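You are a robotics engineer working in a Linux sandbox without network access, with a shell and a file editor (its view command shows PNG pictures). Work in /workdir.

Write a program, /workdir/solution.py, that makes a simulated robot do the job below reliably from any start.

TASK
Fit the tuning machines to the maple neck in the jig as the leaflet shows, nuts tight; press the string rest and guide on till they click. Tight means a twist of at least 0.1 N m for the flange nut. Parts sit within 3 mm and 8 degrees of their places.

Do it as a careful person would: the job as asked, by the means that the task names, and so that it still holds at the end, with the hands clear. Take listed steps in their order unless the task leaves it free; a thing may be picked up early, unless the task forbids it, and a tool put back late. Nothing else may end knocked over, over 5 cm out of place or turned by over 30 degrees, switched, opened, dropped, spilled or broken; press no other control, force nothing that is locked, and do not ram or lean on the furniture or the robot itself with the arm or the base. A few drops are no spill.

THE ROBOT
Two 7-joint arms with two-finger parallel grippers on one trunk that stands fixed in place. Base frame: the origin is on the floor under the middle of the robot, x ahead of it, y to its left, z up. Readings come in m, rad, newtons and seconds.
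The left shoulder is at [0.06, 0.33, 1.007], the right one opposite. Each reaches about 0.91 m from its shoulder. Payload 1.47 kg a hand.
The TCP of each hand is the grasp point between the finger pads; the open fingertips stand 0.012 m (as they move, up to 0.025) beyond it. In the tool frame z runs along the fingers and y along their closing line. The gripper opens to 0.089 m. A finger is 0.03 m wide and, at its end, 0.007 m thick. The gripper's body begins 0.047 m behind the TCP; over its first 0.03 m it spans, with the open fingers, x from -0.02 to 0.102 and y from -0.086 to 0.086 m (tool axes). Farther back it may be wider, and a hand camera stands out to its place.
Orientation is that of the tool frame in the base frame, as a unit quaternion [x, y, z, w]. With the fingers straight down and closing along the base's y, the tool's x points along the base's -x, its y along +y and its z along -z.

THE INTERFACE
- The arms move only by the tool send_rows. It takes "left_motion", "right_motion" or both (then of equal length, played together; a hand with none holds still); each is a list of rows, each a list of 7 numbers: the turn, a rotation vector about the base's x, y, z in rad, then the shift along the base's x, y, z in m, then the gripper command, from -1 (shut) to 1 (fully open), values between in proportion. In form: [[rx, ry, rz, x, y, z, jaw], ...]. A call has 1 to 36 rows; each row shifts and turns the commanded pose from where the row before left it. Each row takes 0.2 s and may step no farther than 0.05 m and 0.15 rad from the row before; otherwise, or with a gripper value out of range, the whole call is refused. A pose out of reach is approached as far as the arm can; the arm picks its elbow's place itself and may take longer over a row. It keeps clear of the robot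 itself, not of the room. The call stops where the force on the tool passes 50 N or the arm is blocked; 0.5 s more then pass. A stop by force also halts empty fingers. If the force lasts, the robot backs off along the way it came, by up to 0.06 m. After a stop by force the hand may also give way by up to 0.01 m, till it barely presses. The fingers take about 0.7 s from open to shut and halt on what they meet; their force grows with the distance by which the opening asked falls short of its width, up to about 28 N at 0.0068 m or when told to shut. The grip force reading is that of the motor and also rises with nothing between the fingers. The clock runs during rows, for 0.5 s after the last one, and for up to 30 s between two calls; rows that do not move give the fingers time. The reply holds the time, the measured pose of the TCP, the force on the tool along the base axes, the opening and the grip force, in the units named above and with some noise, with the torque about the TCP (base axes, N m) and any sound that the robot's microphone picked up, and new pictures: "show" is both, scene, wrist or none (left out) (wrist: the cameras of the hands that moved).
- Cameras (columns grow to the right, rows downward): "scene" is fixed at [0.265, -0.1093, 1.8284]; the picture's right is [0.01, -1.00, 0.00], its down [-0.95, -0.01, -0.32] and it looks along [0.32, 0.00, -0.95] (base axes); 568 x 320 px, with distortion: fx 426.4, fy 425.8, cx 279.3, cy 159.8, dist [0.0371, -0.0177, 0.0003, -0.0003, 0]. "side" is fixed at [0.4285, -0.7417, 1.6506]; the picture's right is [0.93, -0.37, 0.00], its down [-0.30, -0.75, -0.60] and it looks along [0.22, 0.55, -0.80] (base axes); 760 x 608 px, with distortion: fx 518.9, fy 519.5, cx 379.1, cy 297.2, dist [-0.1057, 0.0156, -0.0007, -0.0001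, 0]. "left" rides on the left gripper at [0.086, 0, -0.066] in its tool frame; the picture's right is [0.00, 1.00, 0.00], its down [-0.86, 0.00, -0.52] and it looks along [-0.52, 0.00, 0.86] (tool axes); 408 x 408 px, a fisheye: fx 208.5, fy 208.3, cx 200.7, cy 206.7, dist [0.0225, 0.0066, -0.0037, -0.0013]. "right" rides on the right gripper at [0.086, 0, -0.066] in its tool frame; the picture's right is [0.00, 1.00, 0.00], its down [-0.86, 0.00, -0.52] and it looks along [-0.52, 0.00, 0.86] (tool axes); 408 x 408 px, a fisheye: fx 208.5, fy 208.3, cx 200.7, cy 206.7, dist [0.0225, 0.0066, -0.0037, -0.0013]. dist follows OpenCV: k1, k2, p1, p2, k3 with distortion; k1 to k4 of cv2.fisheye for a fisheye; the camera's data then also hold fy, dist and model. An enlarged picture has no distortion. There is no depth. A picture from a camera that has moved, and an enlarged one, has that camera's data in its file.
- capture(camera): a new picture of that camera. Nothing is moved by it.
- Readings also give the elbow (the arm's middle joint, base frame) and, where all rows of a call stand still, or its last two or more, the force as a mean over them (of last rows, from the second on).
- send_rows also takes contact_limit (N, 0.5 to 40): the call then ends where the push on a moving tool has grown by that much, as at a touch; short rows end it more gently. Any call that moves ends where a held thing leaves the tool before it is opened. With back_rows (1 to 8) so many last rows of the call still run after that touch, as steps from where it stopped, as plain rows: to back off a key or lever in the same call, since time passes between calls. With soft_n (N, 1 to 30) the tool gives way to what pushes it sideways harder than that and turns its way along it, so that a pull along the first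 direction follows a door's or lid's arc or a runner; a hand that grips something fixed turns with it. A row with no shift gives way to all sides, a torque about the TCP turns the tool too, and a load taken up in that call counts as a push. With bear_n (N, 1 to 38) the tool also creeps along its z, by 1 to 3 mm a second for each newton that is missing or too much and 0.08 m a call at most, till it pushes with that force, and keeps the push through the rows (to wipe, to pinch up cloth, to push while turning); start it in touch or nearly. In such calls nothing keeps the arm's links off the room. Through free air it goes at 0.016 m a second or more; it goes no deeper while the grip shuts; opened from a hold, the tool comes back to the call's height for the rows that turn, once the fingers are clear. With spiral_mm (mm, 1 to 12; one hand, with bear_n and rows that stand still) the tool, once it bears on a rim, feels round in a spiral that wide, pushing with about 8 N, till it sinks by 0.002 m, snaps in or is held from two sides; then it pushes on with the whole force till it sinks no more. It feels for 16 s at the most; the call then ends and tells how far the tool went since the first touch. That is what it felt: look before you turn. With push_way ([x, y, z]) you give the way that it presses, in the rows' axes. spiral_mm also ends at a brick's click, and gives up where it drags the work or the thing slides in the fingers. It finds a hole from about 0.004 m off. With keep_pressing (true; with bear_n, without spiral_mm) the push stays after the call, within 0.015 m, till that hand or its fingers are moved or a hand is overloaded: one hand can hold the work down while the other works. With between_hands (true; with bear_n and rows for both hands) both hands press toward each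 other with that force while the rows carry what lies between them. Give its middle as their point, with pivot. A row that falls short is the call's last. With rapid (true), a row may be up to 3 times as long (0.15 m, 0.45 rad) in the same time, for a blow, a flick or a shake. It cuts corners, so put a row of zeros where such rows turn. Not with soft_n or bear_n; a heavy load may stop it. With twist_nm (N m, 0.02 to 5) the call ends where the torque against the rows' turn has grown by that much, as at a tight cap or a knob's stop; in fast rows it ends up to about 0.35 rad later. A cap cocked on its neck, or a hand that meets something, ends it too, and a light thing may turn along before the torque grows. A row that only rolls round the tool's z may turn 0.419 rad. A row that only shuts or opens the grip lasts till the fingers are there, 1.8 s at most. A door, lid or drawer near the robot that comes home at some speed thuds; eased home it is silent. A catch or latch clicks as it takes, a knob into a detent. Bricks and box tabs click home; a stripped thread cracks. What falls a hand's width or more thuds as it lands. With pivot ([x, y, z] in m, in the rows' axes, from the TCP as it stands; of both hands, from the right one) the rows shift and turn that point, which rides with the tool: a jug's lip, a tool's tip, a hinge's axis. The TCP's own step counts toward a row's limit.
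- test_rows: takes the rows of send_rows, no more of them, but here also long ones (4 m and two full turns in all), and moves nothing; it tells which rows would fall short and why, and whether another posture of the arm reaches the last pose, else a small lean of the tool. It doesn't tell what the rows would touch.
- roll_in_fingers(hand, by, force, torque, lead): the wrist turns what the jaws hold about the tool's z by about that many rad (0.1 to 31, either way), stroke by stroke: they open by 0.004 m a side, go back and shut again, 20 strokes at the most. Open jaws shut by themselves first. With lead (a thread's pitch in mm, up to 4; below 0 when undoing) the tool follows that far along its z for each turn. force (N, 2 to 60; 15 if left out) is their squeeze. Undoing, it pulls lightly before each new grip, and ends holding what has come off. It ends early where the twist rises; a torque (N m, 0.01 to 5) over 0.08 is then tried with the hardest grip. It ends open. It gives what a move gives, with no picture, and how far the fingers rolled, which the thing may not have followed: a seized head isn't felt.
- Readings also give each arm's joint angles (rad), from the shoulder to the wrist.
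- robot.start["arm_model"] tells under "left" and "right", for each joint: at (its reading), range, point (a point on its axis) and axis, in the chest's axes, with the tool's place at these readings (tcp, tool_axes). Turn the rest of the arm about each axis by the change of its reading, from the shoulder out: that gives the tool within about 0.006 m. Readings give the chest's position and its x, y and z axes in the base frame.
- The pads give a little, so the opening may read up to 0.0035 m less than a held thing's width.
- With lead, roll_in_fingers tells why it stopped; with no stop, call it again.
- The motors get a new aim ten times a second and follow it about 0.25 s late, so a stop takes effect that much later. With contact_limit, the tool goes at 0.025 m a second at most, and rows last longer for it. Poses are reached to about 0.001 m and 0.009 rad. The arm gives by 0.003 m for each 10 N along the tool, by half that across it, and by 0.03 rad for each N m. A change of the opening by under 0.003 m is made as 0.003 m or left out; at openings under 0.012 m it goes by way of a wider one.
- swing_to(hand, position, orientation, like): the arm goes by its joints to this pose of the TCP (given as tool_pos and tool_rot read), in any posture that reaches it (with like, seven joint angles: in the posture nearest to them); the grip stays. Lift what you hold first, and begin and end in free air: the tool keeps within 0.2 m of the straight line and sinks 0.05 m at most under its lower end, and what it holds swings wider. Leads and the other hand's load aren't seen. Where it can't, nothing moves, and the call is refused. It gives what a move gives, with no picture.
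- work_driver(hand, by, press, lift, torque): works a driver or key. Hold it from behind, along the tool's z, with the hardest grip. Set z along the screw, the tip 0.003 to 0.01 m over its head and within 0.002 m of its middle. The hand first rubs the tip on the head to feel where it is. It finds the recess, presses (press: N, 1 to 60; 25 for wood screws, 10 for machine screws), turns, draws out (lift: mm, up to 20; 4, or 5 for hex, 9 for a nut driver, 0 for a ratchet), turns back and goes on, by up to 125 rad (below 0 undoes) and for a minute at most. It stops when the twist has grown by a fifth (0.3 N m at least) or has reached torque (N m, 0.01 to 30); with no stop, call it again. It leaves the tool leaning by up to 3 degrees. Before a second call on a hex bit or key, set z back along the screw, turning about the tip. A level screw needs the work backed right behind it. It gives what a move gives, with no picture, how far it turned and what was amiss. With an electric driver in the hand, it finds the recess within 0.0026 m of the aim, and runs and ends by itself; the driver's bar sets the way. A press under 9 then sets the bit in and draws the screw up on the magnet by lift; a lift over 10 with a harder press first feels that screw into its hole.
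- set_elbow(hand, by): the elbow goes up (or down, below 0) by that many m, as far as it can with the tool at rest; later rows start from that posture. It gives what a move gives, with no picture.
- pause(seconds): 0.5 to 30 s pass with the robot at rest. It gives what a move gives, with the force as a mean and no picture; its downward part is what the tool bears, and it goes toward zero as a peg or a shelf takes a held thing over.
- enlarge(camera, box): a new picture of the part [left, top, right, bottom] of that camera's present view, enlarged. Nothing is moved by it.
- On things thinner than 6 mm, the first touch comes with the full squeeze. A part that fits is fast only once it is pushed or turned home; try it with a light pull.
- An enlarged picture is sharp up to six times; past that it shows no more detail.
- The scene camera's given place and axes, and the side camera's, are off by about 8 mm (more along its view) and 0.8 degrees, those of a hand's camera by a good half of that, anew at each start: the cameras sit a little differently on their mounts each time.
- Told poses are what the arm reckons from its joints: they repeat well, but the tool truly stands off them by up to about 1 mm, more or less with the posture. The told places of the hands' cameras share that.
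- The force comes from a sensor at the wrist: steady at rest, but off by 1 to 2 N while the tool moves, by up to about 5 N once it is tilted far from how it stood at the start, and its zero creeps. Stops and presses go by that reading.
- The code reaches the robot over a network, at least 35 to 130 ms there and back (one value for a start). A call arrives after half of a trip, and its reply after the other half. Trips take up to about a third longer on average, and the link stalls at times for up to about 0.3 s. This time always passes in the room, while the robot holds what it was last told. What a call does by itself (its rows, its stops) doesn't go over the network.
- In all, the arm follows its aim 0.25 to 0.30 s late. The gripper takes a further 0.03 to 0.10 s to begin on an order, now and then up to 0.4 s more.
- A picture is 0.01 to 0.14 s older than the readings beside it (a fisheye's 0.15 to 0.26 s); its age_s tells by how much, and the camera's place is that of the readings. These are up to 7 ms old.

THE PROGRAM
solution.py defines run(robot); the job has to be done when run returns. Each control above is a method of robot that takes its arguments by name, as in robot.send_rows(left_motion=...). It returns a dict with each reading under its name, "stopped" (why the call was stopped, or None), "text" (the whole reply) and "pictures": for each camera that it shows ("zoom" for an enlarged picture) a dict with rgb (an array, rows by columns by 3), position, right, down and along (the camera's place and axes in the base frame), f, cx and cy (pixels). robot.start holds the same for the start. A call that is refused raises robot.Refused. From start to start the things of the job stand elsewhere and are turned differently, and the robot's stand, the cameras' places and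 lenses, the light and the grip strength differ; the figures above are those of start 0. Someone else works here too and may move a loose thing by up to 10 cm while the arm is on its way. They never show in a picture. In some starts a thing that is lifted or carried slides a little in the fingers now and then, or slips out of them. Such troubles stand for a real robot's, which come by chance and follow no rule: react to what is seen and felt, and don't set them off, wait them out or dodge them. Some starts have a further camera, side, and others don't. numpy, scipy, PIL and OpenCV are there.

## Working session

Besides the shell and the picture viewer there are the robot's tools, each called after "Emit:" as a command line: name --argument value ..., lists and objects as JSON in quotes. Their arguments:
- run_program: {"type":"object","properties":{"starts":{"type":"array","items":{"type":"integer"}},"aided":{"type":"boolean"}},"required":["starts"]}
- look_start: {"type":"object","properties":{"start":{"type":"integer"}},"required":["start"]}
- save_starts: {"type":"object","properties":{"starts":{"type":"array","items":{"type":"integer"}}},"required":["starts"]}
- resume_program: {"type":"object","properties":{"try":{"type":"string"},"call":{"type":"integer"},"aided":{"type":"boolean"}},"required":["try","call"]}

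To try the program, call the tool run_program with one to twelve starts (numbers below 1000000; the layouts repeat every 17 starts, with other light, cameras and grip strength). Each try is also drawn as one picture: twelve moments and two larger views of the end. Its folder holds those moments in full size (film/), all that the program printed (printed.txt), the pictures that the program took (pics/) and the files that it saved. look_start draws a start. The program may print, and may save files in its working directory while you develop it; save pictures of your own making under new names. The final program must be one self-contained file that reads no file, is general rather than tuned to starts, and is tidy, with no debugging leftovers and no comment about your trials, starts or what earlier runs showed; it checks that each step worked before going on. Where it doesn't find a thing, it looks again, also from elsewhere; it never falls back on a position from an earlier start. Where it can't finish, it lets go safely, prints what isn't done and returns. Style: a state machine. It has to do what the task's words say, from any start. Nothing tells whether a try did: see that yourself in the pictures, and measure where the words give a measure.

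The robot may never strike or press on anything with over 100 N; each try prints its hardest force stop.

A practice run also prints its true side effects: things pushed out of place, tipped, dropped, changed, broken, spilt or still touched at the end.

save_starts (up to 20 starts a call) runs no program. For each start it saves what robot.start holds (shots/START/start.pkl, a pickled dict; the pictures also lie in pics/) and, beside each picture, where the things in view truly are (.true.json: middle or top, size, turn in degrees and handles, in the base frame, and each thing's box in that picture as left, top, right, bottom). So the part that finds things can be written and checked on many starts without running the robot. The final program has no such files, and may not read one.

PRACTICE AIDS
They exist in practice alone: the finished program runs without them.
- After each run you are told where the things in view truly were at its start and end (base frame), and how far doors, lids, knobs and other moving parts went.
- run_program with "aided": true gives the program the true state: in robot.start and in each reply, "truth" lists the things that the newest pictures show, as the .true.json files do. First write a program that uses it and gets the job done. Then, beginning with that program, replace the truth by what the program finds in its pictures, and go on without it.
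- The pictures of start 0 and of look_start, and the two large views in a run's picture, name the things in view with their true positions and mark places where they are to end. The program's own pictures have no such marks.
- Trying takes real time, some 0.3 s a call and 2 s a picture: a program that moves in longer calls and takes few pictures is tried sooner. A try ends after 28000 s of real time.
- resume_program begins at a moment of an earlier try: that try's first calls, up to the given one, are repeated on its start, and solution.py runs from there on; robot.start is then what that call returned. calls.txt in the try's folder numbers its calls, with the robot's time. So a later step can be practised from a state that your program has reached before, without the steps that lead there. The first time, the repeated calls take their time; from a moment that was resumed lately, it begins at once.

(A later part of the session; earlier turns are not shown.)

View /workdir/pics/all_scene.png

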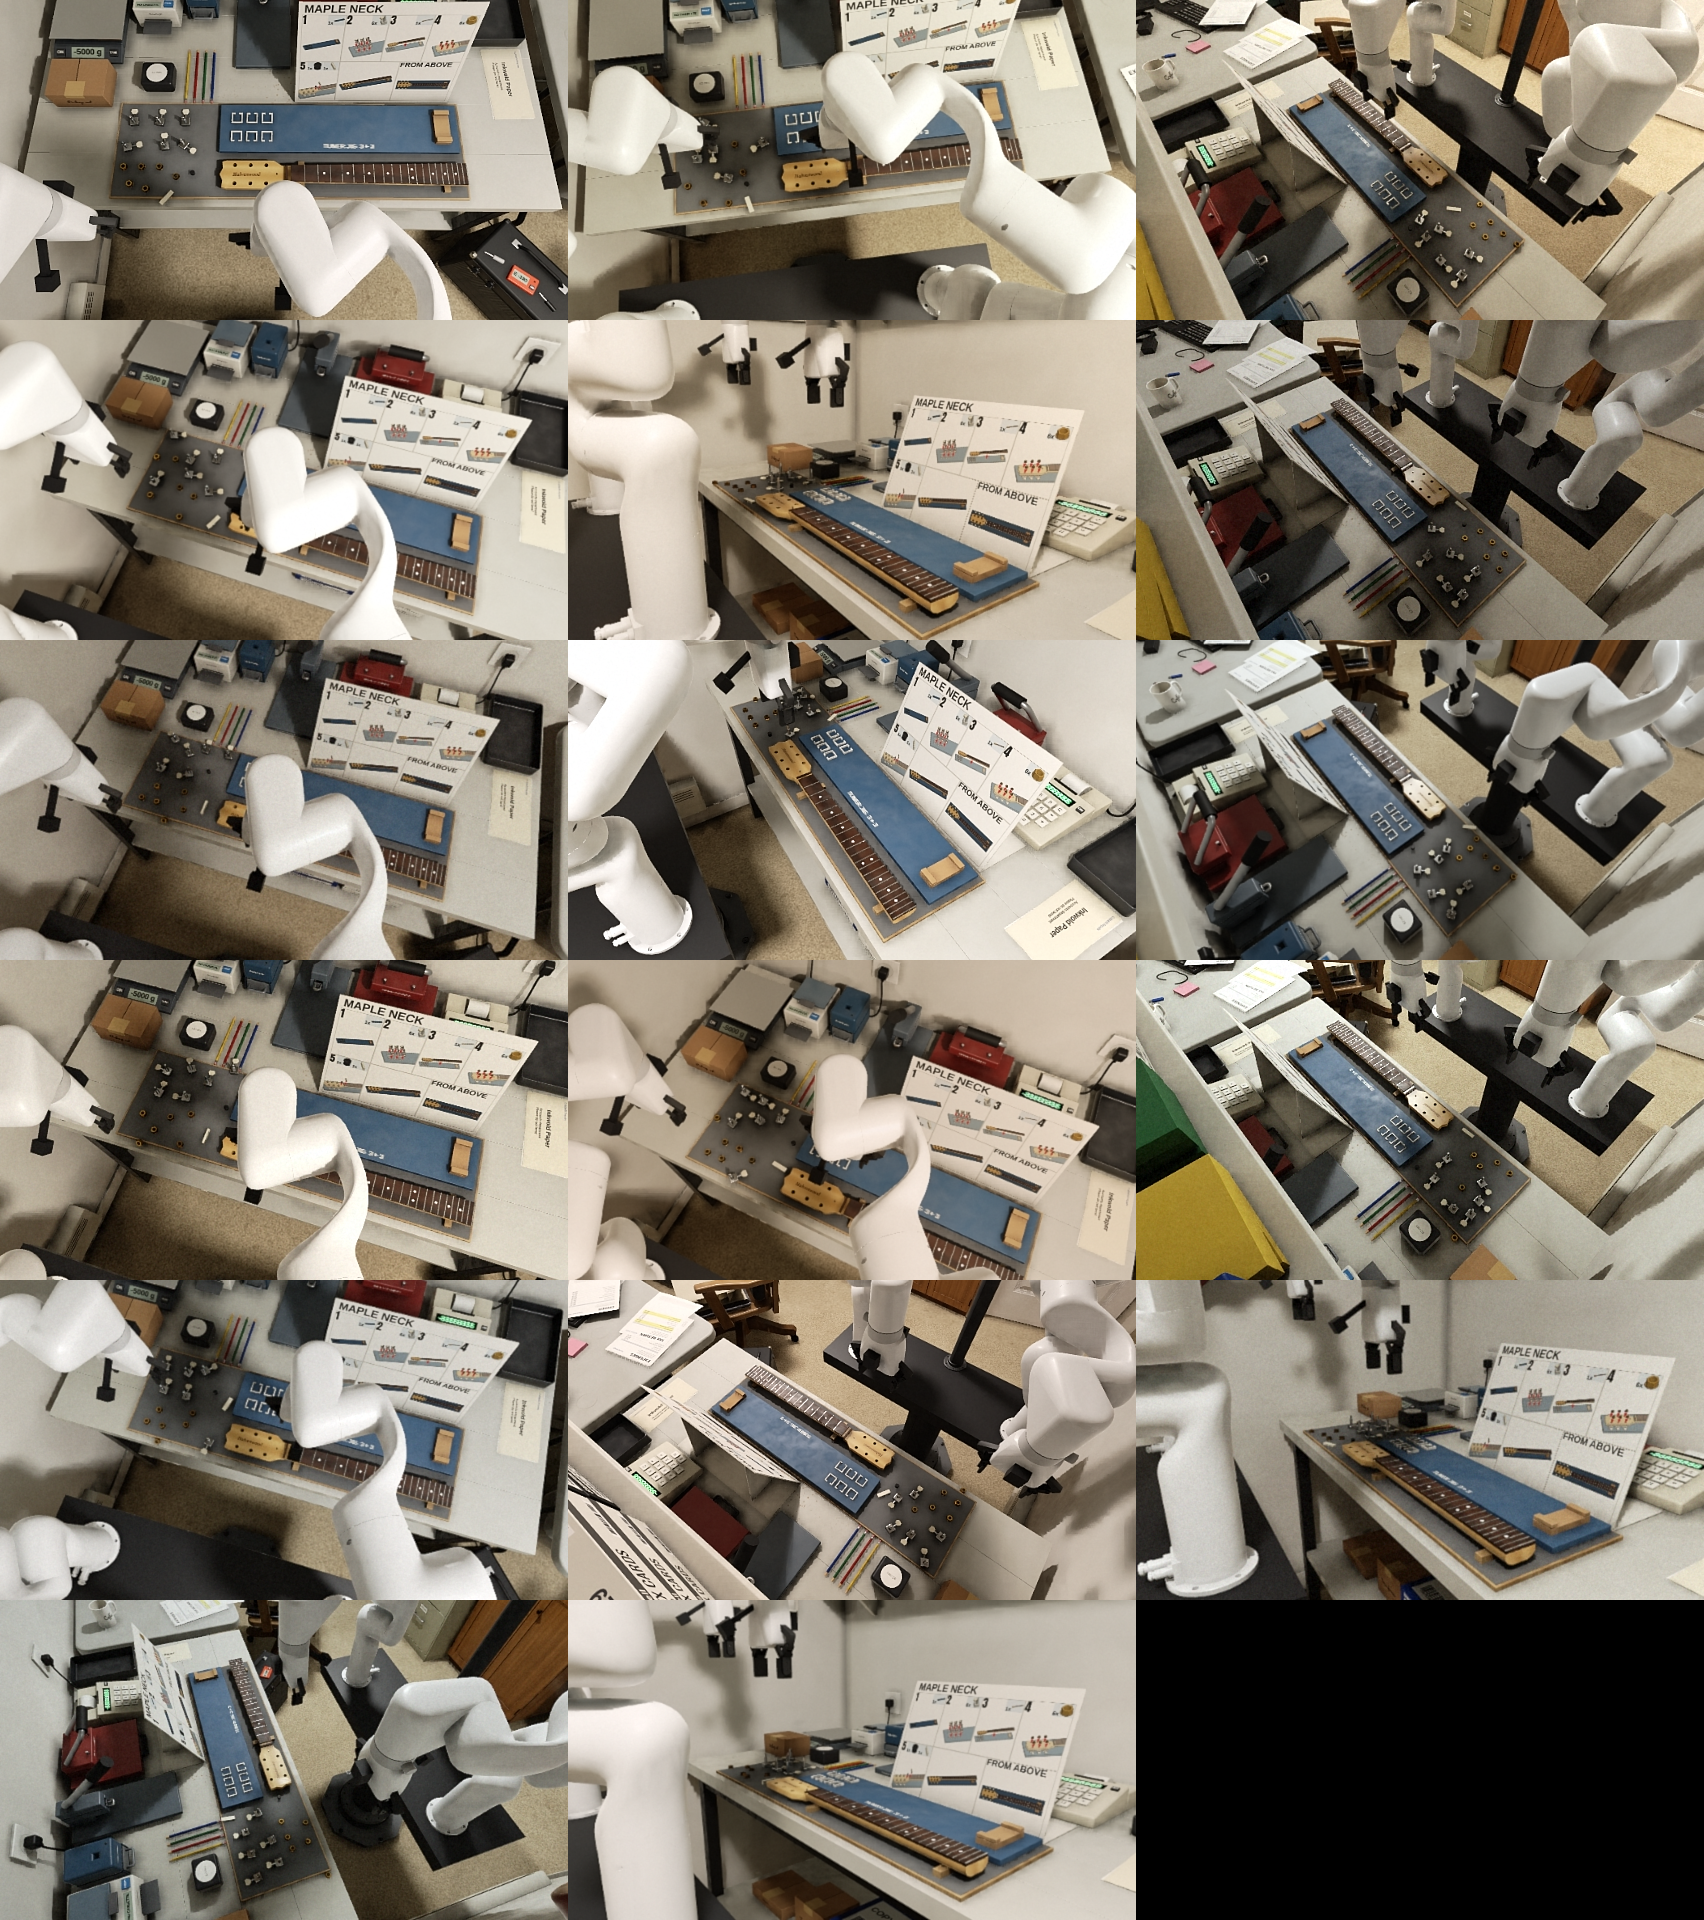

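```bash
cd /workdir; cat > tab.py <<'E'
import json,glob,pickle,numpy as np
for i in range(17):
    th={}
    for f in glob.glob(f'shots/{i}/pics/*.true.json'):
        for t in json.load(open(f))['things']:
            th[(t['name'],tuple(t['centre']))]=t
    d=pickle.load(open(f'shots/{i}/start.pkl','rb'))
    print('==',i,list(d['pictures']),d['left_tool_pos'],d['right_tool_pos'], d['chest position'])
    b=[t for t in th.values() if t['name']=='neck kit board'][0]
    a=np.radians(b['yaw']); R=np.array([[np.cos(a),-np.sin(a)],[np.sin(a),np.cos(a)]])
    print(' board',b['centre'],b['yaw'],b['size'])
    for k in sorted(th):
        t=th[k]
        if t is b: continue
        p=R.T@(np.array(t['centre'][:2])-b['centre'][:2])
        if i<4 or t['name'] not in('flange nut','tuning machine') or t['tilt']: print('   ',t['name'],t['centre'],'loc',p.round(3),(t['yaw']-b['yaw']+180)%360-180,t['tilt'],t['size'],t['foot_top_z'])
E
python3 tab.py
```

```text
== 0 ['scene', 'right', 'left', 'side'] [0.3989, 0.235, 1.0647] [0.3734, -0.1189, 1.0688] [-0.0001, -0.0001, 1.0072]
 board [0.665, -0.14, 0.76] -90.0 [0.92, 0.27, 0.021]
    bone string rest [0.531, 0.172, 0.762] loc [-0.312 -0.134] -118.0 90 [0.006, 0.042, 0.012] [0.759, 0.765]
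    flange nut [0.554, 0.227, 0.763] loc [-0.367 -0.111] 169.0 0 [0.018, 0.018, 0.008] [0.759, 0.767]
    flange nut [0.567, 0.27, 0.763] loc [-0.41  -0.098] 51.0 0 [0.018, 0.018, 0.008] [0.759, 0.767]
    flange nut [0.587, 0.153, 0.763] loc [-0.293 -0.078] 52.0 0 [0.018, 0.018, 0.008] [0.759, 0.767]
    flange nut [0.613, 0.198, 0.763] loc [-0.338 -0.052] 34.0 0 [0.018, 0.018, 0.008] [0.759, 0.767]
    flange nut [0.613, 0.244, 0.763] loc [-0.384 -0.052] 17.0 0 [0.018, 0.018, 0.008] [0.759, 0.767]
    flange nut [0.613, 0.29, 0.763] loc [-0.43  -0.052] 0.0 0 [0.018, 0.018, 0.008] [0.759, 0.767]
    maple neck [0.587, -0.273, 0.784] loc [ 0.133 -0.078] 0.0 0 [0.624, 0.074, 0.026] [0.771, 0.796]
    string guide [0.596, 0.111, 0.765] loc [-0.251 -0.069] -83.0 0 [0.012, 0.012, 0.012] [0.759, 0.77]
    tuning machine [0.666, 0.127, 0.781] loc [-0.267  0.001] -125.0 0 [0.022, 0.048, 0.044] [0.759, 0.803]
    tuning machine [0.669, 0.271, 0.781] loc [-0.411  0.004] -75.0 0 [0.022, 0.048, 0.044] [0.759, 0.803]
    tuning machine [0.682, 0.189, 0.781] loc [-0.329  0.017] 9.0 0 [0.022, 0.048, 0.044] [0.759, 0.803]
    tuning machine [0.752, 0.139, 0.781] loc [-0.279  0.087] 3.0 0 [0.022, 0.048, 0.044] [0.759, 0.803]
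    tuning machine [0.752, 0.205, 0.781] loc [-0.345  0.087] -8.0 0 [0.022, 0.048, 0.044] [0.759, 0.803]
    tuning machine [0.752, 0.276, 0.781] loc [-0.416  0.087] 6.0 0 [0.022, 0.048, 0.044] [0.759, 0.803]
== 1 ['scene', 'right', 'left', 'side'] [0.4206, 0.1948, 1.0193] [0.3695, -0.13, 1.083] [0.0, -0.0001, 1.007]
 board [0.465, -0.14, 0.76] -90.0 [0.92, 0.27, 0.021]
    bone string rest [0.333, 0.129, 0.762] loc [-0.269 -0.132] -96.0 90 [0.006, 0.042, 0.012] [0.759, 0.765]
    flange nut [0.343, 0.181, 0.763] loc [-0.321 -0.122] -94.0 0 [0.018, 0.018, 0.008] [0.759, 0.767]
    flange nut [0.351, 0.245, 0.763] loc [-0.385 -0.114] -34.0 0 [0.018, 0.018, 0.008] [0.759, 0.767]
    flange nut [0.4, 0.283, 0.763] loc [-0.423 -0.065] 172.0 0 [0.018, 0.018, 0.008] [0.759, 0.767]
    flange nut [0.42, 0.14, 0.763] loc [-0.28  -0.045] 103.0 0 [0.018, 0.018, 0.008] [0.759, 0.767]
    flange nut [0.5, 0.157, 0.763] loc [-0.297  0.035] -49.0 0 [0.018, 0.018, 0.008] [0.759, 0.767]
    flange nut [0.514, 0.328, 0.758] loc [-0.468  0.049] 142.0 36 [0.018, 0.018, 0.008] [0.748, 0.769]
    maple neck [0.387, -0.273, 0.784] loc [ 0.133 -0.078] 0.0 0 [0.624, 0.074, 0.026] [0.771, 0.796]
    string guide [0.387, 0.132, 0.765] loc [-0.272 -0.078] 0.0 0 [0.012, 0.012, 0.012] [0.759, 0.77]
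    tuning machine [0.412, 0.19, 0.781] loc [-0.33  -0.053] 71.0 0 [0.022, 0.048, 0.044] [0.759, 0.803]
    tuning machine [0.479, 0.215, 0.781] loc [-0.355  0.014] 177.0 0 [0.022, 0.048, 0.044] [0.759, 0.803]
    tuning machine [0.482, 0.254, 0.781] loc [-0.394  0.017] -4.0 0 [0.022, 0.048, 0.044] [0.759, 0.803]
    tuning machine [0.488, 0.092, 0.781] loc [-0.232  0.023] 117.0 0 [0.022, 0.048, 0.044] [0.759, 0.803]
    tuning machine [0.561, 0.222, 0.781] loc [-0.362  0.096] -120.0 0 [0.022, 0.048, 0.044] [0.759, 0.803]
    tuning machine [0.564, 0.291, 0.781] loc [-0.431  0.099] 84.0 0 [0.022, 0.048, 0.044] [0.759, 0.803]
== 2 ['scene', 'right', 'left', 'side'] [0.4079, 0.4362, 1.0818] [0.4603, -0.0515, 1.0063] [0.0, -0.0001, 1.007]
 board [0.465, -0.04, 0.76] -90.0 [0.92, 0.27, 0.021]
    bone string rest [0.417, 0.225, 0.762] loc [-0.265 -0.048] 126.0 90 [0.006, 0.042, 0.012] [0.759, 0.765]
    flange nut [0.348, 0.265, 0.763] loc [-0.305 -0.117] 65.0 0 [0.018, 0.018, 0.008] [0.759, 0.767]
    flange nut [0.363, 0.414, 0.763] loc [-0.454 -0.102] 87.0 0 [0.018, 0.018, 0.008] [0.759, 0.767]
    flange nut [0.367, 0.324, 0.763] loc [-0.364 -0.098] 68.0 0 [0.018, 0.018, 0.008] [0.759, 0.767]
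    flange nut [0.367, 0.37, 0.763] loc [-0.41  -0.098] 51.0 0 [0.018, 0.018, 0.008] [0.759, 0.767]
    flange nut [0.413, 0.298, 0.763] loc [-0.338 -0.052] 34.0 0 [0.018, 0.018, 0.008] [0.759, 0.767]
    flange nut [0.413, 0.344, 0.763] loc [-0.384 -0.052] 17.0 0 [0.018, 0.018, 0.008] [0.759, 0.767]
    maple neck [0.387, -0.173, 0.784] loc [ 0.133 -0.078] 0.0 0 [0.624, 0.074, 0.026] [0.771, 0.796]
    string guide [0.555, 0.19, 0.765] loc [-0.23  0.09] 94.0 0 [0.012, 0.012, 0.012] [0.759, 0.77]
    tuning machine [0.478, 0.361, 0.781] loc [-0.401  0.013] 112.0 0 [0.022, 0.048, 0.044] [0.759, 0.803]
    tuning machine [0.491, 0.257, 0.781] loc [-0.297  0.026] 113.0 0 [0.022, 0.048, 0.044] [0.759, 0.803]
    tuning machine [0.508, 0.185, 0.781] loc [-0.225  0.043] -162.0 0 [0.022, 0.048, 0.044] [0.759, 0.803]
    tuning machine [0.552, 0.24, 0.781] loc [-0.28   0.087] 3.0 0 [0.022, 0.048, 0.044] [0.759, 0.803]
    tuning machine [0.552, 0.377, 0.781] loc [-0.417  0.087] 6.0 0 [0.022, 0.048, 0.044] [0.759, 0.803]
    tuning machine [0.553, 0.326, 0.781] loc [-0.366  0.088] 93.0 0 [0.022, 0.048, 0.044] [0.759, 0.803]
== 3 ['scene', 'right', 'left', 'side'] [0.3987, 0.2352, 1.1078] [0.3727, -0.1207, 1.0987] [0.0001, -0.0001, 1.0072]
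 board [0.565, -0.14, 0.76] -90.0 [0.92, 0.27, 0.021]
    bone string rest [0.462, 0.08, 0.762] loc [-0.22  -0.103] 148.0 90 [0.006, 0.042, 0.012] [0.759, 0.765]
    flange nut [0.448, 0.171, 0.763] loc [-0.311 -0.117] -136.0 0 [0.018, 0.018, 0.008] [0.759, 0.767]
    flange nut [0.483, 0.272, 0.763] loc [-0.412 -0.082] -53.0 0 [0.018, 0.018, 0.008] [0.759, 0.767]
    flange nut [0.515, 0.158, 0.763] loc [-0.298 -0.05 ] -83.0 0 [0.018, 0.018, 0.008] [0.759, 0.767]
    flange nut [0.529, 0.205, 0.763] loc [-0.345 -0.036] -22.0 0 [0.018, 0.018, 0.008] [0.759, 0.767]
    flange nut [0.598, 0.306, 0.763] loc [-0.446  0.033] 134.0 0 [0.018, 0.018, 0.008] [0.759, 0.767]
    flange nut [0.607, 0.252, 0.763] loc [-0.392  0.042] -101.0 0 [0.018, 0.018, 0.008] [0.759, 0.767]
    maple neck [0.487, -0.273, 0.784] loc [ 0.133 -0.078] 0.0 0 [0.624, 0.074, 0.026] [0.771, 0.796]
    string guide [0.679, 0.071, 0.765] loc [-0.211  0.114] -140.0 0 [0.012, 0.012, 0.012] [0.759, 0.77]
    tuning machine [0.535, 0.274, 0.781] loc [-0.414 -0.03 ] -8.0 0 [0.022, 0.048, 0.044] [0.759, 0.803]
    tuning machine [0.543, 0.11, 0.781] loc [-0.25  -0.022] -69.0 0 [0.022, 0.048, 0.044] [0.759, 0.803]
    tuning machine [0.574, 0.182, 0.781] loc [-0.322  0.009] -78.0 0 [0.022, 0.048, 0.044] [0.759, 0.803]
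    tuning machine [0.628, 0.206, 0.781] loc [-0.346  0.063] -11.0 0 [0.022, 0.048, 0.044] [0.759, 0.803]
    tuning machine [0.652, 0.14, 0.781] loc [-0.28   0.087] 3.0 0 [0.022, 0.048, 0.044] [0.759, 0.803]
    tuning machine [0.683, 0.275, 0.781] loc [-0.415  0.118] -66.0 0 [0.022, 0.048, 0.044] [0.759, 0.803]
== 4 ['scene', 'right', 'left', 'side'] [0.4196, 0.3309, 1.0644] [0.4518, -0.1002, 1.0368] [0.0, 0.0, 1.0069]
 board [0.465, -0.09, 0.76] -90.0 [0.92, 0.27, 0.021]
    bone string rest [0.352, 0.125, 0.762] loc [-0.215 -0.113] 99.0 90 [0.006, 0.042, 0.012] [0.759, 0.765]
    maple neck [0.387, -0.223, 0.784] loc [ 0.133 -0.078] 0.0 0 [0.624, 0.074, 0.026] [0.771, 0.796]
    string guide [0.505, 0.184, 0.765] loc [-0.274  0.04 ] 110.0 0 [0.012, 0.012, 0.012] [0.759, 0.77]
== 5 ['scene', 'right', 'left', 'side'] [0.3985, 0.2346, 1.101] [0.4982, -0.0958, 1.0475] [-0.0001, -0.0002, 1.0071]
 board [0.515, -0.09, 0.76] -90.0 [0.92, 0.27, 0.021]
    bone string rest [0.396, 0.128, 0.762] loc [-0.218 -0.119] -84.0 90 [0.006, 0.042, 0.012] [0.759, 0.765]
    maple neck [0.437, -0.223, 0.784] loc [ 0.133 -0.078] 0.0 0 [0.624, 0.074, 0.026] [0.771, 0.796]
    string guide [0.437, 0.182, 0.765] loc [-0.272 -0.078] 0.0 0 [0.012, 0.012, 0.012] [0.759, 0.77]
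== 6 ['scene', 'right', 'left', 'side'] [0.3812, 0.3125, 1.069] [0.3857, -0.0696, 1.0947] [0.0001, -0.0, 1.0069]
 board [0.615, -0.04, 0.76] -90.0 [0.92, 0.27, 0.021]
    bone string rest [0.54, 0.188, 0.765] loc [-0.228 -0.075] 0.0 0 [0.006, 0.042, 0.012] [0.759, 0.77]
    flange nut [0.473, 0.282, 0.759] loc [-0.322 -0.142] 133.0 41 [0.018, 0.018, 0.008] [0.748, 0.77]
    maple neck [0.537, -0.173, 0.784] loc [ 0.133 -0.078] 0.0 0 [0.624, 0.074, 0.026] [0.771, 0.796]
    string guide [0.653, 0.219, 0.765] loc [-0.259  0.038] 164.0 0 [0.012, 0.012, 0.012] [0.759, 0.77]
== 7 ['scene', 'right', 'left', 'side'] [0.3515, 0.1716, 1.1091] [0.4311, -0.1682, 1.0474] [-0.0, -0.0001, 1.007]
 board [0.565, -0.14, 0.76] -90.0 [0.92, 0.27, 0.021]
    bone string rest [0.694, 0.091, 0.762] loc [-0.231  0.129] 125.0 90 [0.006, 0.042, 0.012] [0.759, 0.765]
    maple neck [0.487, -0.273, 0.784] loc [ 0.133 -0.078] 0.0 0 [0.624, 0.074, 0.026] [0.771, 0.796]
    string guide [0.487, 0.11, 0.765] loc [-0.25  -0.078] -159.0 0 [0.012, 0.012, 0.012] [0.759, 0.77]
== 8 ['scene', 'right', 'left', 'side'] [0.4231, 0.1864, 1.0269] [0.3757, -0.1105, 1.1032] [-0.0002, 0.0001, 1.007]
 board [0.565, -0.14, 0.76] -90.0 [0.92, 0.27, 0.021]
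    bone string rest [0.435, 0.124, 0.762] loc [-0.264 -0.13 ] -134.0 90 [0.006, 0.042, 0.012] [0.759, 0.765]
    maple neck [0.487, -0.273, 0.784] loc [ 0.133 -0.078] 0.0 0 [0.624, 0.074, 0.026] [0.771, 0.796]
    string guide [0.618, 0.069, 0.765] loc [-0.209  0.053] 18.0 0 [0.012, 0.012, 0.012] [0.759, 0.77]
== 9 ['scene', 'right', 'left', 'side'] [0.4333, 0.312, 1.0025] [0.4556, -0.0808, 1.0473] [-0.0, -0.0, 1.0071]
 board [0.615, -0.09, 0.76] -90.0 [0.92, 0.27, 0.021]
    bone string rest [0.54, 0.138, 0.765] loc [-0.228 -0.075] 0.0 0 [0.006, 0.042, 0.012] [0.759, 0.77]
    flange nut [0.474, 0.298, 0.759] loc [-0.388 -0.141] 4.0 48 [0.018, 0.018, 0.008] [0.749, 0.77]
    maple neck [0.537, -0.223, 0.784] loc [ 0.133 -0.078] 0.0 0 [0.624, 0.074, 0.026] [0.771, 0.796]
    string guide [0.632, 0.116, 0.765] loc [-0.206  0.017] 27.0 0 [0.012, 0.012, 0.012] [0.759, 0.77]
== 10 ['scene', 'right', 'left', 'side'] [0.3865, 0.3682, 1.0575] [0.4627, -0.0146, 1.0667] [-0.0001, -0.0002, 1.0068]
 board [0.515, -0.04, 0.76] -90.0 [0.92, 0.27, 0.021]
    bone string rest [0.465, 0.173, 0.762] loc [-0.213 -0.05 ] -95.0 90 [0.006, 0.042, 0.012] [0.759, 0.765]
    maple neck [0.437, -0.173, 0.784] loc [ 0.133 -0.078] 0.0 0 [0.624, 0.074, 0.026] [0.771, 0.796]
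    string guide [0.541, 0.172, 0.765] loc [-0.212  0.026] 5.0 0 [0.012, 0.012, 0.012] [0.759, 0.77]
== 11 ['scene', 'right', 'left', 'side'] [0.4018, 0.2307, 1.0762] [0.4423, -0.1361, 1.0248] [0.0, -0.0001, 1.007]
 board [0.565, -0.09, 0.76] -90.0 [0.92, 0.27, 0.021]
    bone string rest [0.453, 0.146, 0.762] loc [-0.236 -0.112] 91.0 90 [0.006, 0.042, 0.012] [0.759, 0.765]
    maple neck [0.487, -0.223, 0.784] loc [ 0.133 -0.078] 0.0 0 [0.624, 0.074, 0.026] [0.771, 0.796]
    string guide [0.65, 0.128, 0.765] loc [-0.218  0.085] -30.0 0 [0.012, 0.012, 0.012] [0.759, 0.77]
== 12 ['scene', 'right', 'left', 'side'] [0.4624, 0.2678, 1.0321] [0.4474, -0.1173, 1.0443] [0.0001, 0.0, 1.0071]
 board [0.515, -0.09, 0.76] -90.0 [0.92, 0.27, 0.021]
    bone string rest [0.53, 0.118, 0.762] loc [-0.208  0.015] 160.0 90 [0.006, 0.042, 0.012] [0.759, 0.765]
    flange nut [0.371, 0.273, 0.758] loc [-0.363 -0.144] 135.0 33 [0.018, 0.018, 0.008] [0.748, 0.769]
    maple neck [0.437, -0.223, 0.784] loc [ 0.133 -0.078] 0.0 0 [0.624, 0.074, 0.026] [0.771, 0.796]
    string guide [0.554, 0.162, 0.765] loc [-0.252  0.039] 26.0 0 [0.012, 0.012, 0.012] [0.759, 0.77]
== 13 ['scene', 'right', 'left', 'side'] [0.4437, 0.2968, 1.0479] [0.3843, -0.0764, 1.0663] [0.0001, -0.0, 1.0071]
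 board [0.515, -0.14, 0.76] -90.0 [0.92, 0.27, 0.021]
    bone string rest [0.531, 0.076, 0.762] loc [-0.216  0.016] 142.0 90 [0.006, 0.042, 0.012] [0.759, 0.765]
    maple neck [0.437, -0.273, 0.784] loc [ 0.133 -0.078] 0.0 0 [0.624, 0.074, 0.026] [0.771, 0.796]
    string guide [0.486, 0.096, 0.765] loc [-0.236 -0.029] -138.0 0 [0.012, 0.012, 0.012] [0.759, 0.77]
== 14 ['scene', 'right', 'left', 'side'] [0.3928, 0.2448, 1.1028] [0.4271, -0.1774, 1.0095] [0.0, -0.0, 1.007]
 board [0.515, -0.14, 0.76] -90.0 [0.92, 0.27, 0.021]
    bone string rest [0.399, 0.122, 0.762] loc [-0.262 -0.116] 107.0 90 [0.006, 0.042, 0.012] [0.759, 0.765]
    maple neck [0.437, -0.273, 0.784] loc [ 0.133 -0.078] 0.0 0 [0.624, 0.074, 0.026] [0.771, 0.796]
    string guide [0.465, 0.114, 0.765] loc [-0.254 -0.05 ] 106.0 0 [0.012, 0.012, 0.012] [0.759, 0.77]
== 15 ['scene', 'right', 'left', 'side'] [0.414, 0.2877, 1.0927] [0.4548, -0.0868, 1.0355] [0.0001, 0.0002, 1.0071]
 board [0.615, -0.09, 0.76] -90.0 [0.92, 0.27, 0.021]
    bone string rest [0.729, 0.128, 0.762] loc [-0.218  0.114] -3.0 90 [0.006, 0.042, 0.012] [0.759, 0.765]
    maple neck [0.537, -0.223, 0.784] loc [ 0.133 -0.078] 0.0 0 [0.624, 0.074, 0.026] [0.771, 0.796]
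    string guide [0.554, 0.11, 0.765] loc [-0.2   -0.061] 89.0 0 [0.012, 0.012, 0.012] [0.759, 0.77]
== 16 ['scene', 'right', 'left', 'side'] [0.4277, 0.3027, 1.1093] [0.3893, -0.0415, 1.0693] [-0.0001, 0.0002, 1.0069]
 board [0.565, -0.04, 0.76] -90.0 [0.92, 0.27, 0.021]
    bone string rest [0.49, 0.188, 0.765] loc [-0.228 -0.075] 0.0 0 [0.006, 0.042, 0.012] [0.759, 0.77]
    maple neck [0.487, -0.173, 0.784] loc [ 0.133 -0.078] 0.0 0 [0.624, 0.074, 0.026] [0.771, 0.796]
    string guide [0.551, 0.168, 0.765] loc [-0.208 -0.014] -116.0 0 [0.012, 0.012, 0.012] [0.759, 0.77]
```

```bash
cd /workdir; cat > solution.py <<'E'
import numpy as np
from PIL import Image
def run(robot):
    def sv(r,n):
        p=r['pictures']['zoom']; Image.fromarray(p['rgb']).save(n+'.png'); print(n,p['rgb'].shape,{k:v for k,v in p.items() if k!='rgb'})
    r=robot.enlarge(camera='scene',box=[290,0,495,105]); sv(r,'leaf'); print(r['text'])
    sv(robot.enlarge(camera='scene',box=[295,10,395,60]),'leaf1')
    sv(robot.enlarge(camera='scene',box=[385,10,485,60]),'leaf2')
    sv(robot.enlarge(camera='scene',box=[295,55,395,105]),'leaf3')
    sv(robot.enlarge(camera='scene',box=[385,55,485,105]),'leaf4')
    sv(robot.enlarge(camera='scene',box=[110,100,210,210]),'parts')
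    sv(robot.enlarge(camera='scene',box=[210,100,310,200]),'jig')
    sv(robot.enlarge(camera='scene',box=[400,100,500,200]),'heel')
    sv(robot.enlarge(camera='side',box=[440,170,680,480]),'sleaf')
    sv(robot.enlarge(camera='side',box=[260,150,420,310]),'sparts')
E
```

```text
(no output)
```

Emit:
run_program --starts '[0]'

```text
start 0: the program ran to its end; ended at 3 s after 10 calls; force stops 0; side effects: none; picture: runs/002_start0/film.png
truly, at the start (base frame, m): tuning machine middle [0.752, 0.276, 0.781], turned -84.0 degrees; tuning machine middle [0.752, 0.205, 0.781], turned -98.0 degrees; tuning machine middle [0.752, 0.139, 0.781], turned -87.0 degrees; tuning machine middle [0.669, 0.271, 0.781], turned -165.0 degrees; tuning machine middle [0.682, 0.189, 0.781], turned -81.0 degrees; tuning machine middle [0.666, 0.127, 0.781], turned 145.0 degrees; maple neck middle [0.587, -0.273, 0.784], turned -90.0 degrees; flange nut middle [0.613, 0.29, 0.763], turned -90.0 degrees; flange nut middle [0.613, 0.244, 0.763], turned -73.0 degrees; flange nut middle [0.613, 0.198, 0.763], turned -56.0 degrees; flange nut middle [0.567, 0.27, 0.763], turned -39.0 degrees; flange nut middle [0.554, 0.227, 0.763], turned 79.0 degrees; flange nut middle [0.587, 0.153, 0.763], turned -38.0 degrees; bone string rest middle [0.531, 0.172, 0.762], turned 152.0 degrees; string guide middle [0.596, 0.111, 0.765], turned -173.0 degrees; neck kit board middle [0.665, -0.14, 0.76], turned -90.0 degrees
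truly, at the end (base frame, m): tuning machine middle [0.752, 0.276, 0.781], turned -84.0 degrees; tuning machine middle [0.752, 0.205, 0.781], turned -98.0 degrees; tuning machine middle [0.752, 0.139, 0.781], turned -87.0 degrees; tuning machine middle [0.669, 0.271, 0.781], turned -165.0 degrees; tuning machine middle [0.682, 0.189, 0.781], turned -81.0 degrees; tuning machine middle [0.666, 0.127, 0.781], turned 145.0 degrees; maple neck middle [0.587, -0.273, 0.784], turned -90.0 degrees; flange nut middle [0.613, 0.29, 0.763], turned -90.0 degrees; flange nut middle [0.613, 0.244, 0.763], turned -73.0 degrees; flange nut middle [0.613, 0.198, 0.763], turned -56.0 degrees; flange nut middle [0.567, 0.27, 0.763], turned -39.0 degrees; flange nut middle [0.554, 0.227, 0.763], turned 79.0 degrees; flange nut middle [0.587, 0.153, 0.763], turned -38.0 degrees; bone string rest middle [0.531, 0.172, 0.762], turned 152.0 degrees; string guide middle [0.596, 0.111, 0.765], turned -173.0 degrees; neck kit board middle [0.665, -0.14, 0.76], turned -90.0 degrees
ay([-0.9459, -0.005 , -0.3243]), 'along': array([ 0.3243,  0.0017, -0.946 ]), 'f': 1191.4, 'cx': -29.9, 'cy': 450.9, 'age_s': 0.052}
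2.79 times; it has an f, cx and cy of its own
leaf1 (319, 568, 3) {'position': array([ 0.265 , -0.1093,  1.8284]), 'right': array([ 0.0053, -1.    ,  0.    ]), 'down': array([-0.9459, -0.005 , -0.3243]), 'along': array([ 0.3243,  0.0017, -0.946 ]), 'f': 2432.0, 'cx': -89.4, 'cy': 869.7, 'age_s': 0.085}
leaf2 (319, 568, 3) {'position': array([ 0.265 , -0.1093,  1.8284]), 'right': array([ 0.0053, -1.    ,  0.    ]), 'down': array([-0.9459, -0.005 , -0.3243]), 'along': array([ 0.3243,  0.0017, -0.946 ]), 'f': 2449.9, 'cx': -604.2, 'cy': 872.6, 'age_s': 0.032}
leaf3 (319, 568, 3) {'position': array([ 0.265 , -0.1093,  1.8284]), 'right': array([ 0.0053, -1.    ,  0.    ]), 'down': array([-0.9459, -0.005 , -0.3243]), 'along': array([ 0.3243,  0.0017, -0.946 ]), 'f': 2428.0, 'cx': -89.3, 'cy': 613.5, 'age_s': 0.075}
leaf4 (319, 568, 3) {'position': array([ 0.265 , -0.1093,  1.8284]), 'right': array([ 0.0053, -1.    ,  0.    ]), 'down': array([-0.9459, -0.005 , -0.3243]), 'along': array([ 0.3243,  0.0017, -0.946 ]), 'f': 2449.9, 'cx': -605.2, 'cy': 616.4, 'age_s': 0.058}
parts (319, 568, 3) {'position': array([ 0.265 , -0.1093,  1.8284]), 'right': array([ 0.0053, -1.    ,  0.    ]), 'down': array([-0.9459, -0.005 , -0.3243]), 'along': array([ 0.3243,  0.0017, -0.946 ]), 'f': 1237.0, 'cx': 628.4, 'cy': 173.4, 'age_s': 0.081}
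jig (319, 568, 3) {'position': array([ 0.265 , -0.1093,  1.8284]), 'right': array([ 0.0053, -1.    ,  0.    ]), 'down': array([-0.9459, -0.005 , -0.3243]), 'along': array([ 0.3243,  0.0017, -0.946 ]), 'f': 1358.6, 'cx': 345.3, 'cy': 190.7, 'age_s': 0.087}
heel (319, 568, 3) {'position': array([ 0.265 , -0.1093,  1.8284]), 'right': array([ 0.0053, -1.    ,  0.    ]), 'down': array([-0.9459, -0.005 , -0.3243]), 'along': array([ 0.3243,  0.0017, -0.946 ]), 'f': 1363.0, 'cx': -258.3, 'cy': 190.8, 'age_s': 0.053}
sleaf (607, 760, 3) {'position': array([ 0.4285, -0.7417,  1.6506]), 'right': array([ 0.9294, -0.369 ,  0.    ]), 'down': array([-0.2965, -0.747 , -0.5951]), 'along': array([ 0.2196,  0.5531, -0.8037]), 'f': 968.4, 'cx': 27.2, 'cy': 247.3, 'age_s': 0.049}
sparts (607, 760, 3) {'position': array([ 0.4285, -0.7417,  1.6506]), 'right': array([ 0.9294, -0.369 ,  0.    ]), 'down': array([-0.2965, -0.747 , -0.5951]), 'along': array([ 0.2196,  0.5531, -0.8037]), 'f': 1943.7, 'cx': 528.7, 'cy': 558.2, 'age_s': 0.042}
```

```bash
cd /workdir; ls -R runs/002_start0 | head -70; cat runs/002_start0/calls.txt; cat > mont.py <<'E'
import sys
from PIL import Image
# mont.py out cols scale files...
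out,cols,sc=sys.argv[1],int(sys.argv[2]),float(sys.argv[3]); ims=[Image.open(f).convert('RGB') for f in sys.argv[4:]]
ims=[i.resize((int(i.width*sc),int(i.height*sc)),Image.LANCZOS) for i in ims]
w=max(i.width for i in ims);h=max(i.height for i in ims)
W=Image.new('RGB',(w*cols,h*((len(ims)+cols-1)//cols)))
for k,i in enumerate(ims): W.paste(i,((k%cols)*w,(k//cols)*h))
W.save(out)
E
d=runs/002_start0; f() { find $d -name $1.png | head -1; }; python3 mont.py pics/m.png 2 1.5 $(f leaf1) $(f leaf2) $(f leaf3) $(f leaf4) $(f parts) $(f jig)
```

```text
runs/002_start0:
calls.txt
film
film.png
heel.png
jig.png
leaf.png
leaf1.png
leaf2.png
leaf3.png
leaf4.png
parts.png
pics
printed.txt
sleaf.png
solution.py
sparts.png

runs/002_start0/film:
00_0s.png
01_0s.png
02_0s.png
03_0s.png
04_0s.png
05_0s.png
06_3s.png
07_3s.png
08_3s.png
09_3s.png
10_3s.png
11_3s.png

runs/002_start0/pics:
000_left.json
000_left.png
000_right.json
000_right.png
000_scene.json
000_scene.png
000_side.json
000_side.png
001_zoom.json
001_zoom.png
002_zoom.json
002_zoom.png
003_zoom.json
003_zoom.png
004_zoom.json
004_zoom.png
005_zoom.json
005_zoom.png
006_zoom.json
006_zoom.png
007_zoom.json
007_zoom.png
008_zoom.json
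008_zoom.png
009_zoom.json
009_zoom.png
010_zoom.json
010_zoom.png
1 0.1 s enlarge
2 0.4 s enlarge
3 0.7 s enlarge
4 1.0 s enlarge
5 1.3 s enlarge
6 1.6 s enlarge
7 1.9 s enlarge
8 2.2 s enlarge
9 2.5 s enlarge
10 2.9 s enlarge
```

View /workdir/pics/m.png

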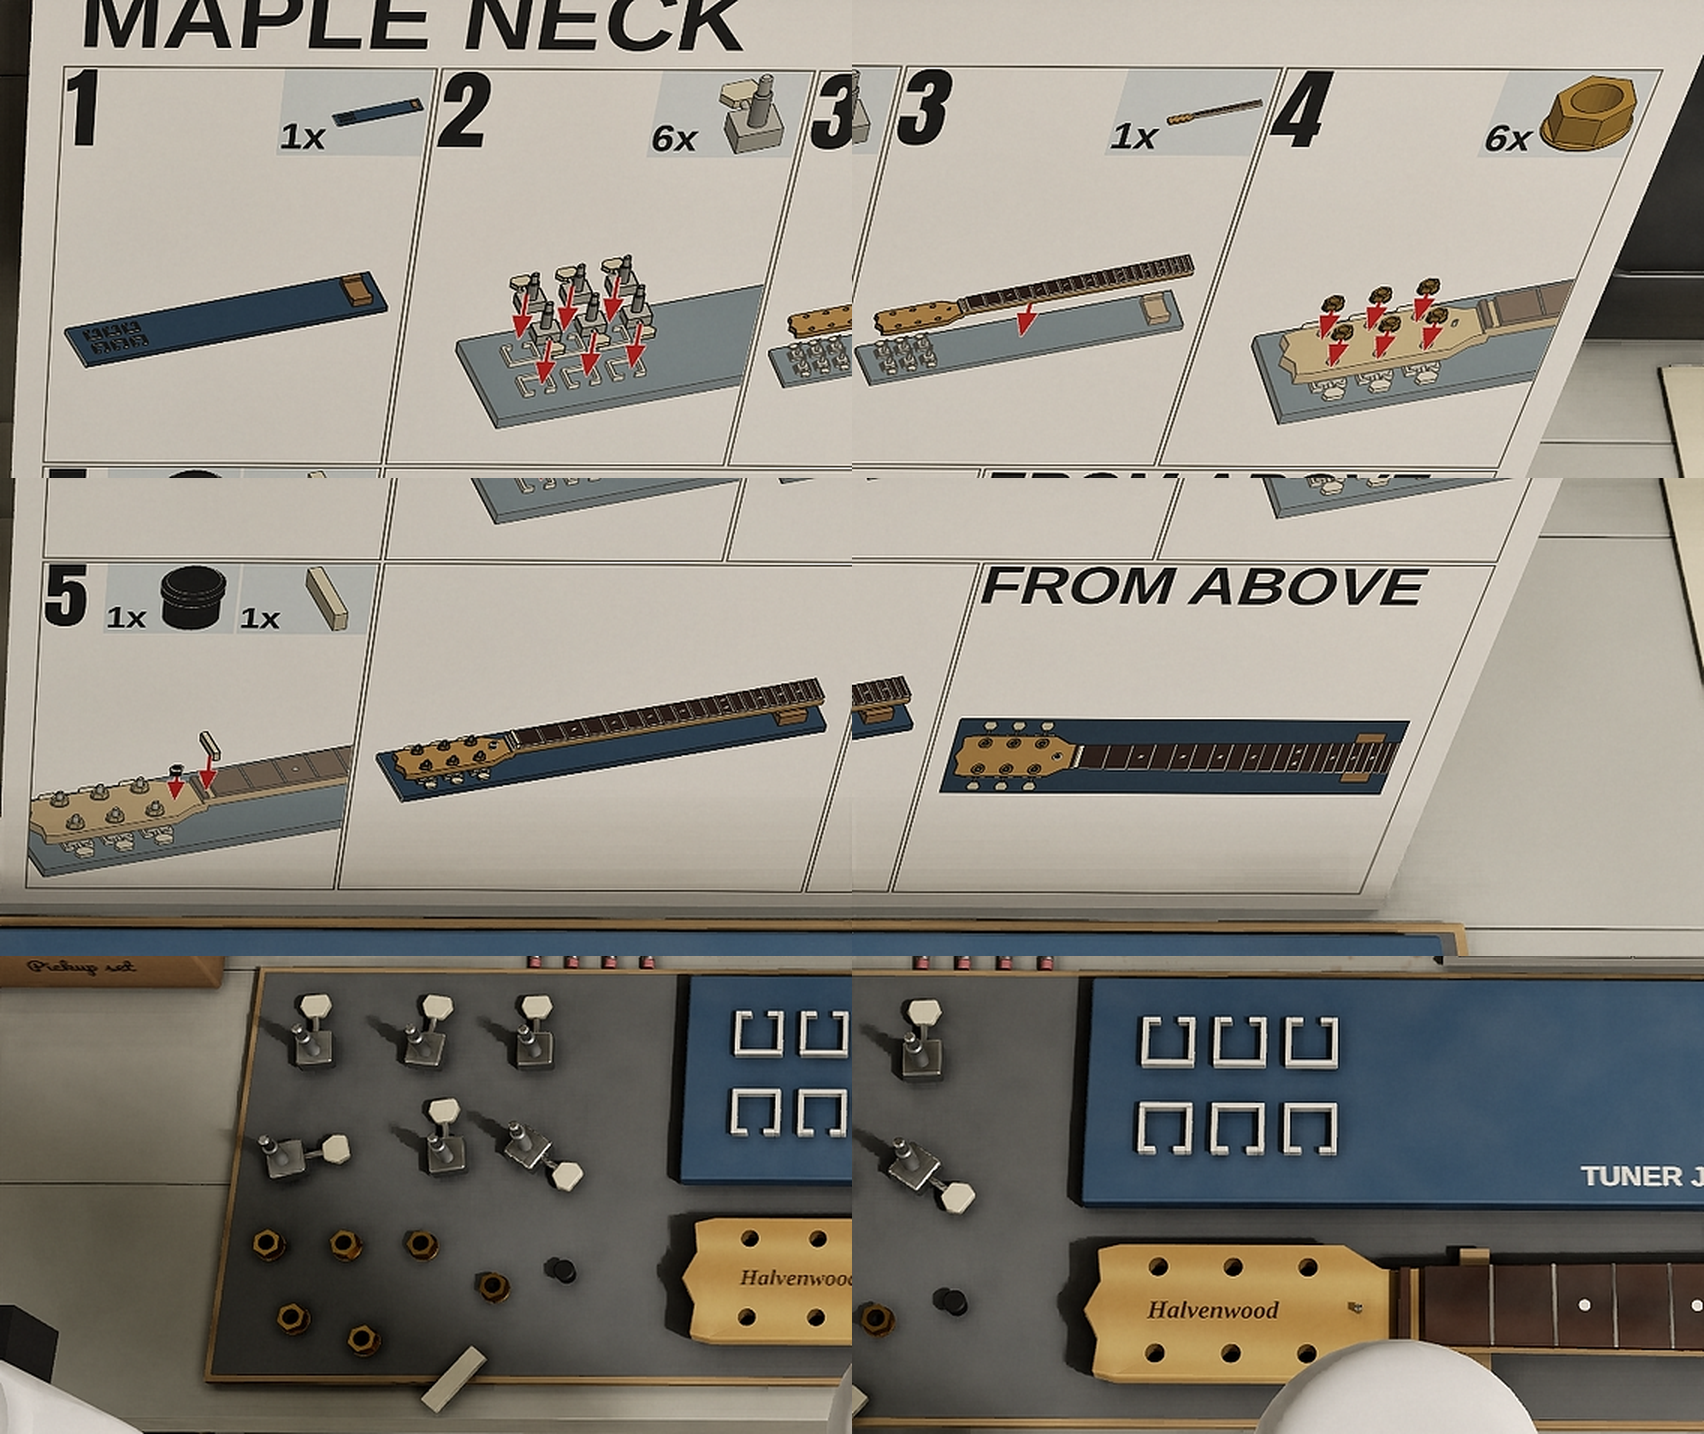

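Emit:
look_start --start 6

```text
clock: 0.0
left_tool_pos: [0.3812, 0.3125, 1.069]
left_tool_rot: [0.001, 1.0, 0.0, 0.001]
left_force: [0.0, 0.0, 0.0]
left_wrist_torque: [0.0, 0.0, 0.0]
left_width: 0.0889
left_gripper_force: 0.0
left_joint angles: [0.876, -0.681, -0.576, 2.227, -0.353, 1.511, -2.714]
left_elbow: [-0.0138, 0.4639, 1.2619]
right_tool_pos: [0.3857, -0.0696, 1.0947]
right_tool_rot: [0.0, 1.0, 0.0, 0.0]
right_force: [0.0, 0.0, 0.0]
right_wrist_torque: [0.0, 0.0, 0.0]
right_width: 0.0889
right_gripper_force: 0.1
right_joint angles: [0.646, -0.206, 0.024, 1.894, 0.005, 1.454, -2.471]
right_elbow: [0.0529, -0.334, 1.3051]
chest position: [0.0001, -0.0, 1.0069]
chest axes: [[1.0, 0.0, 0.0], [0.0, 1.0, 0.0], [0.0, 0.0, 1.0]]
pictures: runs/003_start6/pics/000_scene.png, runs/003_start6/pics/000_right.png, runs/003_start6/pics/000_left.png, runs/003_start6/pics/000_side.png
```

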